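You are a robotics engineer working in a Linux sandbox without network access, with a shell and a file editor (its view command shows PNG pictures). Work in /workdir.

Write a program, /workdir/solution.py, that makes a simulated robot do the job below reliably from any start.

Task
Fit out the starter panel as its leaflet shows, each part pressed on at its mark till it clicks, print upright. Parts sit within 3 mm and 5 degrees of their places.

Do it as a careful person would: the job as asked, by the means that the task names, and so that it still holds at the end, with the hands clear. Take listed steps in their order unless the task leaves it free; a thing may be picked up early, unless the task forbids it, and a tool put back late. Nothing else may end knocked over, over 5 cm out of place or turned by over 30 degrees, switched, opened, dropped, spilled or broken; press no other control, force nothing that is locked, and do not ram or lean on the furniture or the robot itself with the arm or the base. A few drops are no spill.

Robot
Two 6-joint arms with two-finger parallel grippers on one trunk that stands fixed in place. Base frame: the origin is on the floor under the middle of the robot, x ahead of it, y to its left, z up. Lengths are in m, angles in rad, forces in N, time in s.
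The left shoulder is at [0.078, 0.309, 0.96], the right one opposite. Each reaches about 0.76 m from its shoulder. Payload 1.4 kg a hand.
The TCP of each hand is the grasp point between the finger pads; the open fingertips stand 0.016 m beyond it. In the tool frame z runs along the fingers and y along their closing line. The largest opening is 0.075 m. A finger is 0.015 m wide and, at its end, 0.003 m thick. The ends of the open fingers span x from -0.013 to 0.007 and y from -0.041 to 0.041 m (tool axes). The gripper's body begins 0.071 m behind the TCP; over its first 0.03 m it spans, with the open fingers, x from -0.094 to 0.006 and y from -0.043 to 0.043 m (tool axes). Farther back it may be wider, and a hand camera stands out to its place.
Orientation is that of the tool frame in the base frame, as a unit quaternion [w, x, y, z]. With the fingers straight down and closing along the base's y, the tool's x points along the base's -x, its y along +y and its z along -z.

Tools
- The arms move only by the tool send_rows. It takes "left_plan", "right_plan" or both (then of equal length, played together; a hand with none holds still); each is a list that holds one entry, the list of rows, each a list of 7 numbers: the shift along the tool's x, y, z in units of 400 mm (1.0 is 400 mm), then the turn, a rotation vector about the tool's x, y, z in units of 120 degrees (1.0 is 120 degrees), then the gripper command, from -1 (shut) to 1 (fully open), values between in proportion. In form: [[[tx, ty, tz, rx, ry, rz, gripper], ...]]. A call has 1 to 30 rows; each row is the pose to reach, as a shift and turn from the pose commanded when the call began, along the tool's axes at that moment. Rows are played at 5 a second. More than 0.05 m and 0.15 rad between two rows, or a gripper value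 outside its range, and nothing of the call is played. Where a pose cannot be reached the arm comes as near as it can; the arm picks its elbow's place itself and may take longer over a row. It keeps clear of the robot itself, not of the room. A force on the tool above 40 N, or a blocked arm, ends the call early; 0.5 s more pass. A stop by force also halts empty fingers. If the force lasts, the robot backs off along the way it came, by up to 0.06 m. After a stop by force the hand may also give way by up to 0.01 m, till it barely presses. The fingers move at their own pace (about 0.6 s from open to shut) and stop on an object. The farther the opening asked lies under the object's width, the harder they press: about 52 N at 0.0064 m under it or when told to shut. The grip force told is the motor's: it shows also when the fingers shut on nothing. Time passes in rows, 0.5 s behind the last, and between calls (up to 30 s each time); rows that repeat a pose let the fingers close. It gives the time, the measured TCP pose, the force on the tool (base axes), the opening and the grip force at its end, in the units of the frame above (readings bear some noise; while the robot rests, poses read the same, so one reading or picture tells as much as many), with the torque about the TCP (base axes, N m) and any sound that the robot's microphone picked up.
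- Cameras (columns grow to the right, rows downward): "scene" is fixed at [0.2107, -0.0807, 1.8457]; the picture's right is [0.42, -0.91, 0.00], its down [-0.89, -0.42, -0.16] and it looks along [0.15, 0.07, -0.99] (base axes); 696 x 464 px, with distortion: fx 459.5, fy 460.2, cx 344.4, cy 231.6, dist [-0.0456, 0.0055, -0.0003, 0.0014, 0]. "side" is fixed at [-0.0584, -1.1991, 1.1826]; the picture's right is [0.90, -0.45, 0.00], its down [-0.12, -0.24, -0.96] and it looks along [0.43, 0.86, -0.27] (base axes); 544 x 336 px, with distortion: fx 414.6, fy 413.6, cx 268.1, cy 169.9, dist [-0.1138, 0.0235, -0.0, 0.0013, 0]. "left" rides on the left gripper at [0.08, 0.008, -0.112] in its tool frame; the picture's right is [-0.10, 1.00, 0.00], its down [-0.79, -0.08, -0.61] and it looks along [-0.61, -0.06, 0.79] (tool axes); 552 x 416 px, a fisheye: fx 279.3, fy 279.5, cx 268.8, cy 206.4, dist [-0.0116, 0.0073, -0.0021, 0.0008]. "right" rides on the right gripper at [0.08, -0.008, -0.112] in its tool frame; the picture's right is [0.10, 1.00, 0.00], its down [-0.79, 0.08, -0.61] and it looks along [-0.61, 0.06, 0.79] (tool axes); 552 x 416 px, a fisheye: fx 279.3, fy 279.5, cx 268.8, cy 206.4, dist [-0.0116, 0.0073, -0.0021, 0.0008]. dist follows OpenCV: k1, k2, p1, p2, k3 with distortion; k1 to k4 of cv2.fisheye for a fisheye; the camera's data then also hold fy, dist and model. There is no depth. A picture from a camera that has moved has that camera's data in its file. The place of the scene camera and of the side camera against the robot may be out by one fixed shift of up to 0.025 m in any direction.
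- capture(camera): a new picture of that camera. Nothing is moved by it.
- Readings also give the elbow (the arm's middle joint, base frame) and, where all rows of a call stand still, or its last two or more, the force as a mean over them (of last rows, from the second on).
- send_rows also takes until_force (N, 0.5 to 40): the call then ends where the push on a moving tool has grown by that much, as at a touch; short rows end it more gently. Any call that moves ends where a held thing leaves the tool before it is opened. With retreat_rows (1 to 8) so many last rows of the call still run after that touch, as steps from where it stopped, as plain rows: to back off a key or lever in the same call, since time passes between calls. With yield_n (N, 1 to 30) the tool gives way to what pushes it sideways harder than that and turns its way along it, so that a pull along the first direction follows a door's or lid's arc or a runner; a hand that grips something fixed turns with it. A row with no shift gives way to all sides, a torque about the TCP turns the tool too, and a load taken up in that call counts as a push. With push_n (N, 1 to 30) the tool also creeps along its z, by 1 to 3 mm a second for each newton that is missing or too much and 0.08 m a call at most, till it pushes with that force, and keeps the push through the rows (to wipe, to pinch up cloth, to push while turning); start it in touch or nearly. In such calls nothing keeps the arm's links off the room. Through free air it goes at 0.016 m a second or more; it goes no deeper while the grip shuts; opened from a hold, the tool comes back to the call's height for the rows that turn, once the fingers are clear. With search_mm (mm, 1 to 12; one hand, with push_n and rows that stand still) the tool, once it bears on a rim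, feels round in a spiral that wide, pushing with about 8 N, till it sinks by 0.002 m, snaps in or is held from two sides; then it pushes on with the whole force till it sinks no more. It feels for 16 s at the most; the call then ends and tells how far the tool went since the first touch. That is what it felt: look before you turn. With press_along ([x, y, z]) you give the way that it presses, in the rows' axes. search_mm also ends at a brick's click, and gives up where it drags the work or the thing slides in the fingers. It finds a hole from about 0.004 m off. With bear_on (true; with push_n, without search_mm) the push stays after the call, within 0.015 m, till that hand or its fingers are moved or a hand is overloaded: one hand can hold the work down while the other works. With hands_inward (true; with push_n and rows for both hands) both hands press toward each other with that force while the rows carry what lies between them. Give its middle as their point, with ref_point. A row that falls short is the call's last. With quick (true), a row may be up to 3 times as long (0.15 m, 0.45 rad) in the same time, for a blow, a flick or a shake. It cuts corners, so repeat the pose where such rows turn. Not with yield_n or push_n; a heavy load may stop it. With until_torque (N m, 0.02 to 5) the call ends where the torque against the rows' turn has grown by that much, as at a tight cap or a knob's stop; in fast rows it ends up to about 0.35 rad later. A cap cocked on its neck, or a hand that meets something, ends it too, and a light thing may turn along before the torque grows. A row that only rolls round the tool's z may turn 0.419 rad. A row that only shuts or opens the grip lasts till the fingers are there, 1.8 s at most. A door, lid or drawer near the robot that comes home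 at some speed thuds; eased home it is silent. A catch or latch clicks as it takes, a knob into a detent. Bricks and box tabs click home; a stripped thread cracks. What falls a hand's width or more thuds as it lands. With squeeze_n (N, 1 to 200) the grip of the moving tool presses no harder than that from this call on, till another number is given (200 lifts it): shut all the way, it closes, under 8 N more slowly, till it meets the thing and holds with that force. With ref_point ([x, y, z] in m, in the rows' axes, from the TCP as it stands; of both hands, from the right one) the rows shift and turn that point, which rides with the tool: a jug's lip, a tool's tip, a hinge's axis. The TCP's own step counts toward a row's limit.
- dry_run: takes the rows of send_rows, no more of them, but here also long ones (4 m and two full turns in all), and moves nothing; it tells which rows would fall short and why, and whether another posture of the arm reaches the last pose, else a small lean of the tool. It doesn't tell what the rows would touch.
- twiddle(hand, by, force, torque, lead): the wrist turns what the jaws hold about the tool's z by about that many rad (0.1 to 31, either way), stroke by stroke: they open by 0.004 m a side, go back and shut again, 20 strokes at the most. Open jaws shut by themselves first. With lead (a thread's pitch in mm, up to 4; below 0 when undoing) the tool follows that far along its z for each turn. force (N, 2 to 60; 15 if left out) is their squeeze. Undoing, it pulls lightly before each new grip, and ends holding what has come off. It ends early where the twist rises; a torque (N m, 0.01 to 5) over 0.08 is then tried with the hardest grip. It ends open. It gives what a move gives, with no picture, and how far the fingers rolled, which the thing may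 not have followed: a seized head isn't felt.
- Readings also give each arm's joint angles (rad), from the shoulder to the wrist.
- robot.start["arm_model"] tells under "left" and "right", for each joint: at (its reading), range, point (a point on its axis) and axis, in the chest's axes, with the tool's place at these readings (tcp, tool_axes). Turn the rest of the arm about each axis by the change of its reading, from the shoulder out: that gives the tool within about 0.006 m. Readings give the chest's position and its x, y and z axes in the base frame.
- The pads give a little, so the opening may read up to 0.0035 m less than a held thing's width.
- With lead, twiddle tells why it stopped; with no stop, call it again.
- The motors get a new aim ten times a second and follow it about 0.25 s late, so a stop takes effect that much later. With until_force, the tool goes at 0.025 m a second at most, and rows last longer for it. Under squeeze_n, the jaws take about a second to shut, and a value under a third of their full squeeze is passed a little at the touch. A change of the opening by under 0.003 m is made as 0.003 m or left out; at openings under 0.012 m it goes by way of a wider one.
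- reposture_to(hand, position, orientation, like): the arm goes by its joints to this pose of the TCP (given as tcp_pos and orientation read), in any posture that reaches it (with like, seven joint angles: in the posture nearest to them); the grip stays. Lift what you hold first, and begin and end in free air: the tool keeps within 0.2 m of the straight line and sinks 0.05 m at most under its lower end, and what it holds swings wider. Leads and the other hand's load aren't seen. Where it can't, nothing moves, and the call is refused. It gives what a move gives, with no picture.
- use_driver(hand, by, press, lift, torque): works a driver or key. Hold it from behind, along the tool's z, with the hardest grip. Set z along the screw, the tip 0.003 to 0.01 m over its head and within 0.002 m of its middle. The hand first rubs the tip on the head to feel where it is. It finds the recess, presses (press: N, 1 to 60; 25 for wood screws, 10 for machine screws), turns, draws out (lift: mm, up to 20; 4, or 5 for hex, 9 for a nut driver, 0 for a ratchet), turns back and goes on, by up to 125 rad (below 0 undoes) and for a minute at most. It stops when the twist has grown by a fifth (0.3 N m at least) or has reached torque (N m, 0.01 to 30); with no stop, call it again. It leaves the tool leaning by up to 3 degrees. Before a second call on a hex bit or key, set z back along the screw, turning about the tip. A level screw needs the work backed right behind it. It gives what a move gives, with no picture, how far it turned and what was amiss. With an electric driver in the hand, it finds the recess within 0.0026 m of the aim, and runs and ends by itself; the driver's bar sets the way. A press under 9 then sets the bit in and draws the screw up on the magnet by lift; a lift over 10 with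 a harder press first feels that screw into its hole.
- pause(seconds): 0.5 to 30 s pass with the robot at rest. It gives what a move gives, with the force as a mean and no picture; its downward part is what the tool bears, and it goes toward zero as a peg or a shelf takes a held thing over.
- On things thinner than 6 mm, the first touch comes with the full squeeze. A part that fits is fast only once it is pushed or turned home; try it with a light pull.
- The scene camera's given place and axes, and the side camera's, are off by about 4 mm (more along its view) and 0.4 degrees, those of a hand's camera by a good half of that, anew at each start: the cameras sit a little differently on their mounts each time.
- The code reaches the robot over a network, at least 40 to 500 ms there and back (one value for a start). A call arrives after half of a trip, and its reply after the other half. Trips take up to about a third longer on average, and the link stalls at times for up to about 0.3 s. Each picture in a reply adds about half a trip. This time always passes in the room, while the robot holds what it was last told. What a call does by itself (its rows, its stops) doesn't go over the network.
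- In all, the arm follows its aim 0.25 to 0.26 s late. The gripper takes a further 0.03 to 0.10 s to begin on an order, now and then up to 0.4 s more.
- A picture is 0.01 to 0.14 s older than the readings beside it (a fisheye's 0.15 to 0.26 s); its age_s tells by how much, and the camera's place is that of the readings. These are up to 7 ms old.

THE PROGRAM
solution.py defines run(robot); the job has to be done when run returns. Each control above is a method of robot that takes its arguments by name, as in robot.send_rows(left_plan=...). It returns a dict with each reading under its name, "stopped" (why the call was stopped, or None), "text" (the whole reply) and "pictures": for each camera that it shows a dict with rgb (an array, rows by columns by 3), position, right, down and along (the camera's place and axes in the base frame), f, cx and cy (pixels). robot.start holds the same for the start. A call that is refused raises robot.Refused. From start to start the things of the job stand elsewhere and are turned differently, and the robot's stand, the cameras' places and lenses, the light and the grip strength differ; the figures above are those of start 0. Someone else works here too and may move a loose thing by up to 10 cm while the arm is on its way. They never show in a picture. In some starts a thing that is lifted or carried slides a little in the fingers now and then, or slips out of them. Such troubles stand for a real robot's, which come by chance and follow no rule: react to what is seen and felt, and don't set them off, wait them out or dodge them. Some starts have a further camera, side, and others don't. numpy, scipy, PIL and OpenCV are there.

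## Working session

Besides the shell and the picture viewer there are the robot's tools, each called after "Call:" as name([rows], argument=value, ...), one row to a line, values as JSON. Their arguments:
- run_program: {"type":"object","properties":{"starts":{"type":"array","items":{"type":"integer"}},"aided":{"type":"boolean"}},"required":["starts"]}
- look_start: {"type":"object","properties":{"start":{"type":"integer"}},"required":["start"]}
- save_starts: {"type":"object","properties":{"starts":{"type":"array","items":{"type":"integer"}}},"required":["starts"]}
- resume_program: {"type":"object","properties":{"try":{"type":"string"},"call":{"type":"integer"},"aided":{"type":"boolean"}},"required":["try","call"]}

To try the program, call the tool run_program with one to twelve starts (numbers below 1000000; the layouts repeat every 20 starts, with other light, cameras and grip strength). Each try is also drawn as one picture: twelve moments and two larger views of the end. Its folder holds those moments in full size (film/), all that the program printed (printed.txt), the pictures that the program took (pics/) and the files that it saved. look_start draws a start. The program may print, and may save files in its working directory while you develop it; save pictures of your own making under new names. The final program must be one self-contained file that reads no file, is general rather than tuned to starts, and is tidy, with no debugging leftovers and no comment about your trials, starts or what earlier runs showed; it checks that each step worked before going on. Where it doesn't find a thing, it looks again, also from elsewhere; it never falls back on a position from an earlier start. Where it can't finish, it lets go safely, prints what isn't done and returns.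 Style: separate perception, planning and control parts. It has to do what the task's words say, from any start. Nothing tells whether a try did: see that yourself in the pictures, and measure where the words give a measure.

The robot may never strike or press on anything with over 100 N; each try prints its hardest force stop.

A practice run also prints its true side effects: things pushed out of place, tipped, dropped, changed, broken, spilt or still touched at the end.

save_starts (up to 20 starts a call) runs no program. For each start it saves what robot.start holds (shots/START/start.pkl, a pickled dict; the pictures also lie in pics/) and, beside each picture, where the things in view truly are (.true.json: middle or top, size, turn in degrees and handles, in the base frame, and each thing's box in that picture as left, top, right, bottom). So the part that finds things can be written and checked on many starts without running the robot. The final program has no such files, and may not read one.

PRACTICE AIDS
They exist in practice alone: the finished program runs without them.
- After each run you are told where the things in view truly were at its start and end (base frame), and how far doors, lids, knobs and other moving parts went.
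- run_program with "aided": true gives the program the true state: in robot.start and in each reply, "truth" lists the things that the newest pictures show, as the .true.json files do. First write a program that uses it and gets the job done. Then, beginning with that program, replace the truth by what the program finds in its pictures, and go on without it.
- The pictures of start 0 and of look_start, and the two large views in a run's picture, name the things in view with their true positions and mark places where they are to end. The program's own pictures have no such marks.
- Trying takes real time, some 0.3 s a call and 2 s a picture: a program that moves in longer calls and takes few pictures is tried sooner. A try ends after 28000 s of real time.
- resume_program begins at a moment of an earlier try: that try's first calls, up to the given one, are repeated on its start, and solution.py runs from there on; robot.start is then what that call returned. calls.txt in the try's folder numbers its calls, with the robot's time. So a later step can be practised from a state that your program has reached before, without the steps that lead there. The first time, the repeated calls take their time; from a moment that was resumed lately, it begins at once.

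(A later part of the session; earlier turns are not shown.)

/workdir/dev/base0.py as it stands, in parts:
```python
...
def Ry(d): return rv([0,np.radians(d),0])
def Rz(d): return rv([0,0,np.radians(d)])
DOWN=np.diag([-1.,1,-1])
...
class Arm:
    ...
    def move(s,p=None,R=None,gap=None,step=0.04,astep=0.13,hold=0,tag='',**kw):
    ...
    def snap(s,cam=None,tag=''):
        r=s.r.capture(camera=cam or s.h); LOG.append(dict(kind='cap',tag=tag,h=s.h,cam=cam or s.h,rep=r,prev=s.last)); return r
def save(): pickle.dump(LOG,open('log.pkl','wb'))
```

```bash
cd /workdir; ls runs runs/002_start0 runs/002_start0/*/; head -c 1500 runs/002_start0/printed.txt; cat runs/002_start0/calls.txt | cut -c1-200; python3 - <<'E'
import pickle
L=pickle.load(open('/workdir/runs/002_start0/log.pkl','rb'))
for l in L:
    if l['kind']=='move': print([x for x in l['rep']['text'].split('\n') if 'reach' in x or 'allow' in x or 'short' in x])
print(L[0]['rep']['truth'][:2] if isinstance(L[0]['rep']['truth'],list) else L[0]['rep']['truth'])
E
```

```text
runs:
002_start0

runs/002_start0:
calls.txt
film
film.png
log.pkl
pics
printed.txt
solution.py

runs/002_start0/film/:
00_0s.png
01_0s.png
02_6s.png
03_6s.png
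04_6s.png
05_11s.png
06_11s.png
07_16s.png
08_16s.png
09_16s.png
10_18s.png
11_18s.png

runs/002_start0/pics/:
000_left.json
000_left.png
000_right.json
000_right.png
000_scene.json
000_scene.png
000_side.json
000_side.png
002_right.json
002_right.png
004_right.json
004_right.png
007_right.json
007_right.png
009_right.json
009_right.png
011_right.json
011_right.png
013_right.json
013_right.png
016_right.json
016_right.png
018_right.json
018_right.png
020_right.json
020_right.png
022_right.json
022_right.png
025_right.json
025_right.png
027_right.json
027_right.png
/workdir/runs/002_start0 ['.link', 'solution.py', 'printed.txt', 'pics'] 3.13.15 (main, Aug  5 2026, 12:25:43) [GCC 15.3.0] 2
right  t=2.2 cmd [ 0.45 -0.2   1.  ] err [-37.6 -46.7   0.4] [ 0.5 -1.1  1. ] F [-9.2, -1.5, -4.3] gap 0.075 0.0 None [] rt 1.1
clock: 2.2
left_tcp_pos: [0.3518, 0.4822, 0.9524]
left_orientation: [0.002, -0.007, 1.0, 0.009]
left_wrist_force: [-0.9, 0.4, -0.8]
left_wrist_torque: [0.0, 0.01, 0.02]
left_finger_gap: 0.075
left_grasp_force: 0.1
left_joint angles: [-0.492, 0.421, 0.0, 1.422, 1.288, 1.585, -0.478]
left_elbow: [0.1732, 0.3599, 1.201]
right_tcp_pos: [0.4124, -0.2467, 1.0004]
right_orientation: [0.01, -0.009, 1.0, 0.004]
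right_wrist_force: [-9.2, -1.5, -4.3]
right_wrist_torque: [0.02, -0.05, 0.04]
right_finger_gap: 0.075
right_grasp_force: 0.0
right_joint angles: [0.134, 0.508, 0.0, 1.101, 1.513, 1.567, 0.117]
right_elbow: [0.2071, -0.2801, 1.1911]
right hand out of reach, approached as far as the arm can: row 8 (row 8: joint 4 at its end (1 is at the shoulder); short by 0.02 m and 0.0 rad)
right joints allow a turn about the tool's z of: [1.92, -2.269]
chest position: [-0.0001, -0.0001, 0.9598]
chest axes: [[1.0, 0.0001, 0.0], [-0.0001, 1.0, 0.0], [0.0, 0.0, 1.0]]
dict_keys(['stopped', 'text', 'clock', 'left_tcp_pos', 'left_orientation', 'left_wrist_force', 'left_wrist_torque', 'left_finger_gap', 'left_grasp_force', 'left_joint angles', 'left_elbow', 'right_tcp_pos', 'right_orientation', 'right_wrist_force', 'right_wrist_torque', 'right_finger_1 2.2 s send_rows
2 2.3 s capture
3 4.8 s send_rows
4 4.8 s capture
5 6.4 s send_rows
6 6.5 s capture
7 7.5 s send_rows
8 7.5 s capture
9 8.3 s send_rows
10 8.4 s capture
11 9.8 s send_rows
12 9.8 s capture
13 11.5 s send_rows
14 11.5 s capture
15 13.1 s send_rows
16 13.2 s capture
17 14.0 s send_rows
18 14.0 s capture
19 15.6 s send_rows
20 15.7 s capture
21 16.5 s send_rows
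22 16.6 s capture
23 18.2 s send_rows
24 18.3 s capture
['right hand out of reach, approached as far as the arm can: row 8 (row 8: joint 4 at its end (1 is at the shoulder); short by 0.02 m and 0.0 rad)', "right joints allow a turn about the tool's z of: [1.92, -2.269]"]
["right joints allow a turn about the tool's z of: [2.094, -2.094]"]
["right joints allow a turn about the tool's z of: [1.92, -2.269]"]
["right hand out of reach, approached as far as the arm can: row 1 (row 1: the arm can't take that pose from this posture; short by 0.017 m and 0.0 rad)", "right joints allow a turn about the tool's z of: [1.92, -2.269]"]
["right hand out of reach, approached as far as the arm can: row 1 (row 1: the arm can't take that pose from this posture; short by 0.023 m and 0.0 rad)", "right joints allow a turn about the tool's z of: [1.92, -2.269]"]
["right joints allow a turn about the tool's z of: [0.349, 0.0]"]
["right joints allow a turn about the tool's z of: [2.094, -2.094]"]
["right joints allow a turn about the tool's z of: [0.0, -1.92]"]
["right hand out of reach, approached as far as the arm can: row 1 (row 1: the arm can't take that pose from this posture; short by 0.033 m and 0.0 rad)", "right joints allow a turn about the tool's z of: [2.269, -1.92]"]
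["right hand out of reach, approached as far as the arm can: row 5 (row 5: the arm can't take that pose from this posture; short by 0.012 m and 0.017 rad)", "right joints allow a turn about the tool's z of: [1.92, -2.269]"]
["right hand out of reach, approached as far as the arm can: row 1 (row 1: the arm can't take that pose from this posture; short by 0.019 m and 0.087 rad)", "right joints allow a turn about the tool's z of: [1.92, -2.269]"]
["right joints allow a turn about the tool's z of: [1.92, -2.269]"]
[{'name': 'wide breaker', 'centre': [0.648, 0.147, 0.752], 'size': [0.053, 0.08, 0.074], 'yaw': 0.0, 'tilt': 101, 'foot_top_z': [0.718, 0.786]}, {'name': 'narrow breaker', 'centre': [0.558, 0.275, 0.766], 'size': [0.018, 0.08, 0.074], 'yaw': -90.0, 'tilt': 0, 'foot_top_z': [0.729, 0.803]}]
```

View /workdir/runs/002_start0/film.png

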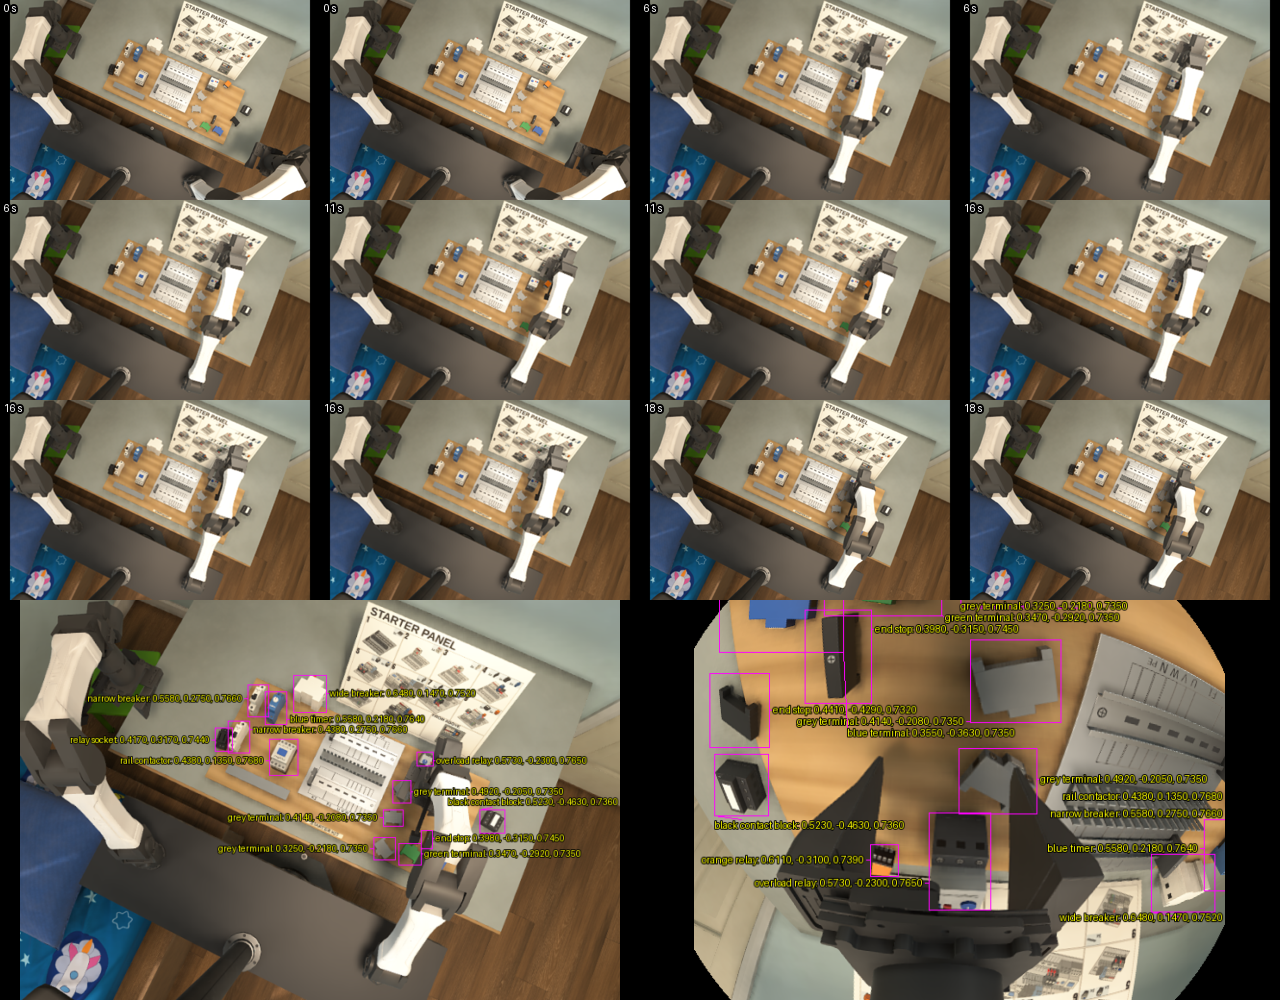

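```bash
cd /workdir; cat > tmp/kin.py <<'E'
import pickle,numpy as np
from scipy.optimize import least_squares
from scipy.spatial.transform import Rotation as Rot
def rv(v): return Rot.from_rotvec(v).as_matrix()
def fk(h,q,P):
    s=1 if h=='right' else -1
    a,b,bo,c,tz,tx,off,ty=P
    yaw=s*q[0]
    r=np.array([np.cos(yaw),np.sin(yaw),0]); n=np.array([-np.sin(yaw),np.cos(yaw),0]); z=np.array([0,0,1.])
    d=lambda t:np.sin(t)*r+np.cos(t)*z
    p=np.array([.06,-s*.3,0])+off*r+a*d(q[1])+b*d(q[1]+q[2]-bo)
    t=q[1]+q[2]+q[3]
    W=p+c*d(t)
    R=np.c_[np.cross(n,d(t)),n,d(t)]
    R=R@rv([s*(q[4]-np.pi/2),0,0])@rv([0,0,s*q[5]])
    return W+R@[tx,ty,tz],R
D=[]
for i in range(20):
    m=pickle.load(open(f'shots/{i}/start.pkl','rb'))['arm_model']
    for h in m: D.append((h,np.delete(m[h]['at'],2),np.array(m[h]['tcp']),np.array(m[h]['tool_axes']).T))
def res(P): return np.concatenate([fk(h,q,P)[0]-p for h,q,p,R in D])
P0=np.array([.264,.2522,.2402,.074,.1665,.0444,.02,0])
print(abs(res(P0)).max(), max(abs(fk(h,q,P0)[1]-R).max() for h,q,p,R in D))
L=pickle.load(open('runs/002_start0/log.pkl','rb'))
for l in L:
    if l['kind']=='move':
        r=l['rep'];D.append(('right',np.delete(r['right_joint angles'],2),np.array(r['right_tcp_pos'])-[0,0,.96],None))
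s=least_squares(res,P0);print(s.x.round(5),abs(s.fun).max())
E
python3 tmp/kin.py
```

```text
0.0004943131059501615 0.00017601253738895335
[ 2.6393e-01  2.5272e-01  2.4103e-01  7.6800e-02  1.6362e-01  4.4000e-02
  1.9560e-02 -4.0000e-05] 0.0006197636270543205
```

```bash
cd /workdir; cat >> dev/base0.py <<'E'
UP,FORE,FO,WR,TZ,TX,OFF=.264,.2522,.2402,.0768,.1636,.044,.02
LO=np.array([-2.583,-1.536,.035,-1.536,.035,-2.059]); HI=np.array([3.019,2.059,3.054,1.536,3.107,2.059])
def ik(h,p,R):
    s=1 if h=='right' else -1
    W=np.array(p)-R@[TX,0,TZ]-[.06,-s*.3,.96]
    yaw=np.arctan2(W[1],W[0]); Q=rv([0,0,-yaw])@R
    t=np.arctan2(Q[0,2],Q[2,2])%(2*np.pi); a=np.arcsin(-Q[1,2])
    M=(rv([0,t,0])@rv([a,0,0])).T@Q; roll=np.arctan2(M[1,0],M[0,0])
    u=np.hypot(W[0],W[1])-OFF-WR*np.sin(t); v=W[2]-WR*np.cos(t)
    c=(u*u+v*v-UP**2-FORE**2)/(2*UP*FORE)
    if abs(c)>1: return None
    e=np.arccos(c); q2=np.arctan2(u,v)-np.arctan2(FORE*np.sin(e),UP+FORE*np.cos(e))
    q=np.array([s*yaw,q2,e+FO,t-q2-e-FO,np.pi/2+s*a,s*roll])
    return q if (q>LO).all() and (q<HI).all() else None
E
cat > dev/e1.py <<'E'
POSES=[('left',[0.25,0.5,0.95],DOWN),('right',[0.4,-0.2,0.93],DOWN)]
for y in (-0.15,-0.05,0.05,0.12): POSES.append(('right',[0.61,y,0.91],Rz(y*100+10)@Ry(-50)@DOWN))
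for y in (0.12,0.05,-0.05,-0.15): POSES.append(('right',[0.58,y,0.84],Rz(y*100+10)@Ry(-40)@DOWN))
for y in (-0.15,-0.05,0.05,0.12): POSES.append(('right',[0.55,y,0.79],Rz(y*100+10)@Ry(-30)@DOWN))
POSES+=[('right',[0.42,0,0.85],DOWN),('right',[0.46,0,0.79],DOWN),('right',[0.36,0,0.79],Ry(15)@DOWN),('right',[0.33,0,0.76],Ry(15)@DOWN)]
def run(robot):
    A={h:Arm(robot,h) for h in ('left','right')}
    try:
        for h,p,R in POSES:
            A[h].move(p,R,hold=2); t=time.time(); A[h].snap(); print('snap',time.time()-t)
    finally: save()
if __name__=='__main__':
    for h,p,R in POSES: print(p,ik(h,p,R))
E
cat dev/base0.py dev/e1.py > solution.py; python3 solution.py
python3 - <<'E'
import cv2
a=[cv2.imread(f'/workdir/shots/{i}/pics/000_{c}.png') for i,c in ((4,'left'),(4,'right'))]
import numpy as np
cv2.imwrite('/workdir/tmp/a.png',np.hstack(a))
E
(sleep 20; top -b -n 1 | head -15 > tmp/top.txt) > /dev/null 2>&1 &
```

```text
[0.25, 0.5, 0.95] [-0.70721683  0.14263128  1.79127213  1.20768925  1.57079633 -0.70721683]
[0.4, -0.2, 0.93] [0.2547583  0.49562738 1.40204768 1.24391759 1.57079633 0.2547583 ]
[0.61, -0.15, 0.91] [0.33626859 0.65568718 1.4298681  0.22922779 1.89107737 0.28205546]
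[0.61, -0.05, 0.91] [0.48955843 0.79576787 1.19105732 0.32332218 1.87541363 0.26697535]
[0.61, 0.05, 0.91] [0.61876831 1.06544911 0.69677106 0.53893012 1.8417842  0.23528517]
[0.61, 0.12, 0.91] None
[0.58, 0.12, 0.84] None
[0.58, 0.05, 0.84] [0.63388296 1.14688258 0.72154514 0.60969397 1.80666745 0.29050068]
[0.58, -0.05, 0.84] [0.49756368 0.87678104 1.23362348 0.37535084 1.83008838 0.32164634]
[0.58, -0.15, 0.84] [0.33496955 0.73695273 1.48566269 0.26568921 1.83735693 0.33145462]
[0.55, -0.15, 0.79] [0.33176439 0.82262877 1.47519496 0.35844231 1.77566407 0.36815048]
[0.55, -0.05, 0.79] [0.50393017 0.96887744 1.19806462 0.48889017 1.77455935 0.36601245]
[0.55, 0.05, 0.79] [0.64755551 1.28585324 0.57595577 0.78858933 1.76005403 0.33818417]
[0.55, 0.12, 0.79] None
[0.42, 0, 0.85] [0.63873167 1.06558764 0.73499366 1.34101135 1.57079633 0.63873167]
[0.46, 0, 0.79] None
[0.36, 0, 0.79] [0.66213873 1.13190794 0.92094992 1.29699658 1.4109938  0.64540271]
[0.33, 0, 0.76] [0.70184257 1.06623079 1.1774348  1.09976138 1.40290848 0.68480242]
```

View /workdir/tmp/a.png

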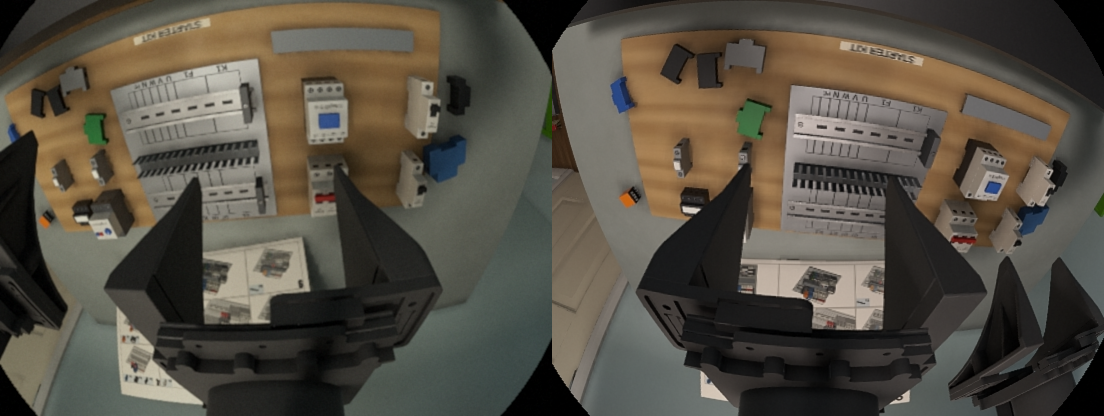

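```bash
cd /workdir; cat >> dev/base0.py <<'E'
import cv2
def cam_R(c): return np.c_[c['right'],c['down'],c['along']]
def cam_K(c): return np.array([[c['f'],0,c['cx']],[0,c.get('fy',c['f']),c['cy']],[0,0,1.]])
def rays(c,uv):
    uv=np.array(uv,float).reshape(-1,1,2)
    n=(cv2.fisheye.undistortPoints if c['model']=='fisheye' else cv2.undistortPoints)(uv,cam_K(c),np.array(c['dist'],float))[:,0]
    return np.c_[n,np.ones(len(n))]@cam_R(c).T
def onz(c,uv,z):
    d=rays(c,uv); return c['position']+d*((z-c['position'][2])/d[:,2:])
E
python3 - <<'E'
import sys; sys.path.insert(0,'dev')
from base0 import *
d=pickle.load(open('shots/4/start.pkl','rb'))['pictures']
print(onz(d['left'],[(303,238)],0.72),onz(d['left'],[(110,87),(260,59),(276,215),(160,222)],0.73))
d=pickle.load(open('shots/0/start.pkl','rb'))['pictures']
print(onz(d['scene'],[(367,117),(522,186)],0.72),onz(d['scene'],[(366,133),(446,169),(406,261),(323,224)],0.73),onz(d['scene'],[(275,91),(545,210),(495,335),(215,205)],0.729),onz(d['scene'],[(404,2),(598,85)],0.97))
E
```

```text
[[0.60382946 0.14764717 0.72      ]] [[ 0.27298846 -0.11646624  0.73      ]
 [ 0.27722269  0.10559972  0.73      ]
 [ 0.53434392  0.10224103  0.73      ]
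 [ 0.53202733 -0.11390391  0.73      ]]
[[ 0.67412049  0.07104062  0.72      ]
 [ 0.67351292 -0.36188765  0.72      ]] [[ 0.62953012  0.05401045  0.73      ]
 [ 0.62842285 -0.16835091  0.73      ]
 [ 0.37320287 -0.1704414   0.73      ]
 [ 0.37025012  0.05203576  0.73      ]] [[ 0.63481905  0.31710935  0.729     ]
 [ 0.63698027 -0.43480244  0.729     ]
 [ 0.30112166 -0.43544396  0.729     ]
 [ 0.29966835  0.31754766  0.729     ]] [[ 0.84121809  0.07408954  0.97      ]
 [ 0.84040274 -0.36609899  0.97      ]]
```

```bash
cd /workdir; cat > dev/e1.py <<'E'
POSES=[('left',[0.25,0.5,0.95],DOWN),('right',[0.4,-0.2,0.93],DOWN)]
Y=(-0.25,-0.15,-0.05,0.05)
for y in Y: POSES.append(('right',[0.63,y,0.95],Rz(y*100+20)@Ry(-70)@DOWN))
for y in Y[::-1]: POSES.append(('right',[0.60,y,0.86],Rz(y*100+20)@Ry(-60)@DOWN))
for y in Y: POSES.append(('right',[0.565,y,0.80 if y>-0.1 else 0.84],Rz(y*100+20)@Ry(-40)@DOWN))
POSES+=[('right',[0.42,0,0.85],DOWN),('right',[0.42,0,0.79],DOWN),('right',[0.36,0,0.79],Ry(15)@DOWN),('right',[0.33,0,0.77],Ry(15)@DOWN)]
def run(robot):
    A={h:Arm(robot,h) for h in ('left','right')}
    try:
        for h,p,R in POSES:
            A[h].move(p,R,hold=2); t=time.time(); A[h].snap(); print('snap',time.time()-t)
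    finally: save()
if __name__=='__main__':
    for h,p,R in POSES: print(p,ik(h,p,R))
E
cat dev/base0.py dev/e1.py > solution.py; python3 solution.py | grep None
(sleep 20; top -b -n 1 | head -15 > tmp/top.txt) > /dev/null 2>&1 &
```

```text
(no output)
```

Call:
run_program(starts=[4])

```text
start 4: the program ran to its end; ended at 33 s after 36 calls; force stops 0; side effects: sp plate is still touched; picture: runs/003_start4/film.png
truly, at the start (base frame, m): wide breaker middle [0.458, 0.19, 0.766], turned -90.0 degrees; narrow breaker middle [0.458, 0.325, 0.766], turned -90.0 degrees; narrow breaker middle [0.338, 0.325, 0.766], turned -90.0 degrees; blue timer middle [0.436, 0.4, 0.736], turned 90.0 degrees; relay socket middle [0.323, 0.408, 0.733], turned -83.0 degrees; end stop middle [0.253, -0.22, 0.734], turned -81.0 degrees; rail contactor middle [0.338, 0.185, 0.768], turned -90.0 degrees; overload relay middle [0.473, -0.18, 0.765], turned -90.0 degrees; grey terminal middle [0.383, -0.165, 0.75], turned -90.0 degrees; grey terminal middle [0.383, -0.265, 0.75], turned -90.0 degrees; grey terminal middle [0.231, -0.172, 0.735], turned 147.0 degrees; blue terminal middle [0.286, -0.375, 0.734], turned -90.0 degrees; green terminal middle [0.319, -0.159, 0.735], turned -66.0 degrees; end stop middle [0.243, -0.269, 0.734], turned -117.0 degrees; orange relay middle [0.485, -0.407, 0.73], turned -62.0 degrees; black contact block middle [0.473, -0.258, 0.745], turned -90.0 degrees
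truly, at the end (base frame, m): wide breaker middle [0.458, 0.19, 0.766], turned -90.0 degrees; narrow breaker middle [0.458, 0.325, 0.766], turned -90.0 degrees; narrow breaker middle [0.338, 0.325, 0.766], turned -90.0 degrees; blue timer middle [0.436, 0.4, 0.736], turned 90.0 degrees; relay socket middle [0.323, 0.408, 0.733], turned -83.0 degrees; end stop middle [0.253, -0.22, 0.734], turned -82.0 degrees; rail contactor middle [0.338, 0.185, 0.768], turned -90.0 degrees; overload relay middle [0.473, -0.18, 0.765], turned -90.0 degrees; grey terminal middle [0.383, -0.165, 0.75], turned -90.0 degrees; grey terminal middle [0.383, -0.265, 0.75], turned -90.0 degrees; grey terminal middle [0.231, -0.172, 0.735], turned 150.0 degrees; blue terminal middle [0.286, -0.375, 0.734], turned -90.0 degrees; green terminal middle [0.319, -0.159, 0.735], turned -68.0 degrees; end stop middle [0.243, -0.269, 0.734], turned -117.0 degrees; orange relay middle [0.485, -0.407, 0.73], turned -62.0 degrees; black contact block middle [0.473, -0.258, 0.745], turned -90.0 degrees
3] err [-5.1 -2.5  3.4] [-0.2  0.3 -0.5] F [-7.9, -2.6, -2.0] gap 0.0749 0.1 None [] rt 1.0
snap 0.7971851825714111
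right  t=8.1 cmd [ 0.63 -0.25  0.95] err [ 0.1  4.7 10.8] [ 0.9 -0.5  0.6] F [1.2, 0.3, 3.3] gap 0.0749 0.1 None [] rt 1.4
snap 0.5679614543914795
right  t=9.7 cmd [ 0.63 -0.15  0.95] err [-1.8 -4.6  7.2] [ 0.6 -0.8 -0.6] F [-8.3, -3.5, 0.4] gap 0.0749 0.0 None [] rt 0.8
snap 0.5568690299987793
right  t=11.4 cmd [ 0.63 -0.05  0.95] err [-0.1 -3.1  7.5] [ 1.2 -0.8 -0.8] F [-10.0, -4.1, -0.3] gap 0.0749 0.1 None [] rt 0.8
snap 0.7056846618652344
right  t=13.0 cmd [0.63 0.05 0.95] err [-0.5 -4.  10.5] [ 0.9 -0.9 -0.4] F [-11.3, -7.8, -1.1] gap 0.0749 0.0 None [] rt 0.8
snap 0.5220377445220947
right  t=14.7 cmd [0.6  0.05 0.86] err [ 8.4 -1.5 18.6] [ 1.2 -1.9 -0. ] F [1.3, 0.9, 2.2] gap 0.0749 0.0 None [] rt 0.8
snap 0.6137087345123291
right  t=16.3 cmd [ 0.6  -0.05  0.86] err [ -2.2   0.5 -12.4] [-0.8  1.5  0.6] F [7.2, 3.0, -2.1] gap 0.0749 0.1 None [] rt 0.8
snap 0.5827572345733643
right  t=17.9 cmd [ 0.6  -0.15  0.86] err [ -2.7   1.7 -14.1] [-0.7  1.6  0.7] F [7.4, 2.6, -2.7] gap 0.0749 0.1 None [] rt 0.8
snap 0.7290773391723633
right  t=19.6 cmd [ 0.6  -0.25  0.86] err [ -3.3  -0.4 -13.5] [-0.4  2.   0.3] F [7.1, 1.4, -2.4] gap 0.0749 0.1 None [] rt 0.7
snap 0.6470344066619873
right  t=21.2 cmd [ 0.565 -0.25   0.84 ] err [-3.5  1.2 -5. ] [-0.5  0.3  0.4] F [-5.2, 0.0, -2.2] gap 0.0749 0.1 None [] rt 0.8
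snap 0.6653468608856201
right  t=23.0 cmd [ 0.565 -0.15   0.84 ] err [0.1 0.  5.9] [ 0.4 -1.   0.6] F [-8.6, -3.5, 0.6] gap 0.0749 0.1 None [] rt 0.9
snap 0.7113487720489502
right  t=24.6 cmd [ 0.565 -0.05   0.8  ] err [0.7 1.4 5.7] [ 0.4 -0.6  0. ] F [-8.7, -4.8, 0.4] gap 0.0749 0.1 None [] rt 0.9
snap 0.6274220943450928
right  t=26.3 cmd [0.565 0.05  0.8  ] err [ 2.   1.5 12.2] [ 1.1 -1.1 -0.6] F [-10.4, -6.7, 0.8] gap 0.0749 0.1 None [] rt 0.8
snap 0.5847580432891846
right  t=28.9 cmd [0.42 0.   0.85] err [ 3.4 -1.4  1.4] [ 0.1 -1.   0.2] F [-5.1, -4.8, -1.8] gap 0.0749 0.1 None [] rt 1.3
snap 0.8013076782226562
right  t=30.3 cmd [0.42 0.   0.79] err [ 4.   0.5 11.7] [ 0.3 -1.3  0.1] F [0.6, 0.2, 2.3] gap 0.0749 0.0 None [] rt 0.8
snap 0.5674347877502441
right  t=32.0 cmd [0.36 0.   0.79] err [8.7 0.5 7.3] [ 0.9 -2.3  0.1] F [-0.2, 0.2, 1.9] gap 0.0749 0.1 None [] rt 0.9
snap 0.6226351261138916
right  t=33.3 cmd [0.33 0.   0.77] err [-2.4 -6.  -5.7] [-1.4  0.9  0.4] F [8.2, 5.3, -1.6] gap 0.0749 0.1 None [] rt 1.0
snap 0.7492210865020752
```

```bash
cd /workdir; cat tmp/top.txt; ls runs/*4/pics/*.png
```

```text
top - 05:51:29 up 5 min,  0 users,  load average: 0.16, 0.07, 0.02
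Tasks: 86 total, 1 running, 85 sleep, 0 d-sleep, 0 stopped, 0 zombie
%Cpu(s):  0.0 us,  0.0 sy,  0.0 ni,100.0 id,  0.0 wa,  0.0 hi,  0.0 si,  0.0 st 
MiB Mem :   3984.7 total,   3528.8 free,    326.5 used,    344.8 buff/cache     
MiB Swap:      0.0 total,      0.0 free,      0.0 used.   3658.2 avail Mem 

  PID USER      PR  NI    VIRT    RES    SHR S  %CPU  %MEM     TIME+ COMMAND
  445 root      20   0   20220  14492   5556 S   4.9   0.4   0:01.20 python3.13
    1 root      10 -10   66664  14128  10136 S   0.0   0.3   0:02.63 process_a+
    2 root      20   0       0      0      0 S   0.0   0.0   0:00.00 kthreadd
    3 root      20   0       0      0      0 S   0.0   0.0   0:00.00 pool_work+
    4 root       0 -20       0      0      0 I   0.0   0.0   0:00.00 kworker/R+
    5 root       0 -20       0      0      0 I   0.0   0.0   0:00.00 kworker/R+
    6 root       0 -20       0      0      0 I   0.0   0.0   0:00.00 kworker/R+
    7 root       0 -20       0      0      0 I   0.0   0.0   0:00.00 kworker/R+
runs/003_start4/pics/000_left.png
runs/003_start4/pics/000_right.png
runs/003_start4/pics/000_scene.png
runs/003_start4/pics/000_side.png
runs/003_start4/pics/002_left.png
runs/003_start4/pics/005_right.png
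runs/003_start4/pics/007_right.png
runs/003_start4/pics/009_right.png
runs/003_start4/pics/012_right.png
runs/003_start4/pics/014_right.png
runs/003_start4/pics/016_right.png
runs/003_start4/pics/018_right.png
runs/003_start4/pics/021_right.png
runs/003_start4/pics/023_right.png
runs/003_start4/pics/025_right.png
runs/003_start4/pics/028_right.png
runs/003_start4/pics/030_right.png
runs/003_start4/pics/032_right.png
runs/003_start4/pics/035_right.png
runs/003_start4/pics/037_right.png
runs/003_start4/pics/039_right.png
runs/003_start4/pics/041_right.png
```

```bash
cd /workdir; cat > dev/mont.py <<'E'
import sys,cv2,numpy as np
# usage: mont.py out cols scale rot(0/1) crop(x0,y0,x1,y1 or -) files...
out,cols,sc,rot,crop=sys.argv[1],int(sys.argv[2]),float(sys.argv[3]),int(sys.argv[4]),sys.argv[5]
ims=[]
for f in sys.argv[6:]:
    im=cv2.imread(f)
    if crop!='-':
        x0,y0,x1,y1=map(int,crop.split(',')); im=im[y0:y1,x0:x1]
    if rot: im=im[::-1,::-1]
    im=cv2.resize(im,None,fx=sc,fy=sc,interpolation=cv2.INTER_CUBIC if sc>1 else cv2.INTER_AREA)
    cv2.putText(im,f.split('/')[-1][:-4],(2,12),0,0.45,(0,255,255),1)
    ims.append(im)
h=max(i.shape[0] for i in ims); w=max(i.shape[1] for i in ims)
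ims=[np.pad(i,((0,h-i.shape[0]),(0,w-i.shape[1]),(0,0))) for i in ims]
while len(ims)%cols: ims.append(ims[0]*0)
cv2.imwrite(out,np.vstack([np.hstack(ims[i:i+cols]) for i in range(0,len(ims),cols)]))
E
P=runs/003_start4/pics; python3 dev/mont.py tmp/a.png 3 1 1 - $P/007_right.png $P/009_right.png $P/012_right.png $P/014_right.png $P/016_right.png $P/018_right.png $P/021_right.png $P/023_right.png $P/025_right.png
```

```text
(no output)
```

View /workdir/tmp/a.png

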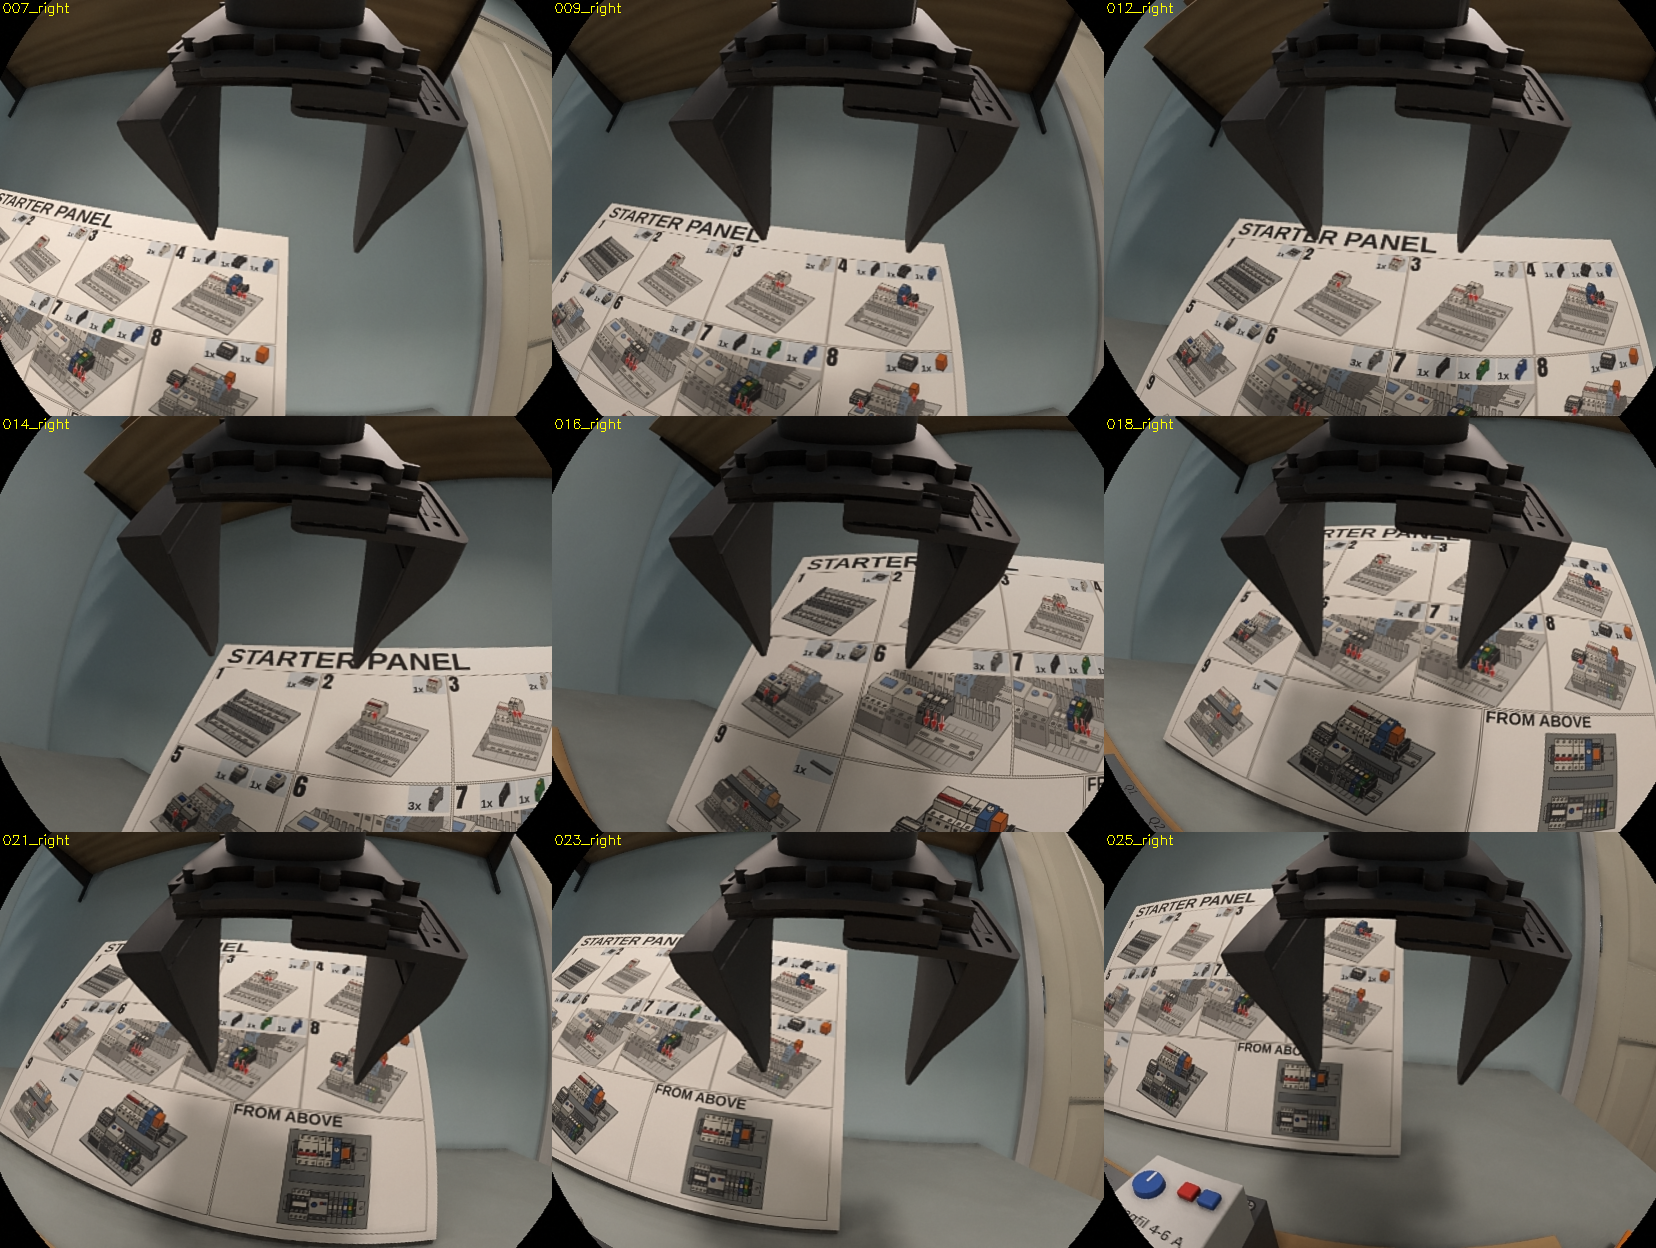

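```bash
cd /workdir; P=runs/003_start4/pics; python3 - <<'E'
import cv2,numpy as np
P='/workdir/runs/003_start4/pics/'
def c(n,x0,y0,w,h,s): 
    im=cv2.imread(P+n+'_right.png')[::-1,::-1][y0:y0+h,x0:x0+w]
    im=(255*(im/im.max())**0.7).astype(np.uint8)
    return cv2.resize(im,None,fx=s,fy=s,interpolation=cv2.INTER_CUBIC)
cv2.imwrite('/workdir/tmp/a.png',np.vstack([np.hstack([c('021',255,285,140,120,5),c('018',175,278,160,120,5)]),np.hstack([c('007',160,235,130,120,5),c('016',290,230,170,120,5)])]))
E
python3 dev/mont.py tmp/b.png 2 1.4 1 - $P/035_right.png $P/037_right.png $P/039_right.png $P/041_right.png
```

```text
(no output)
```

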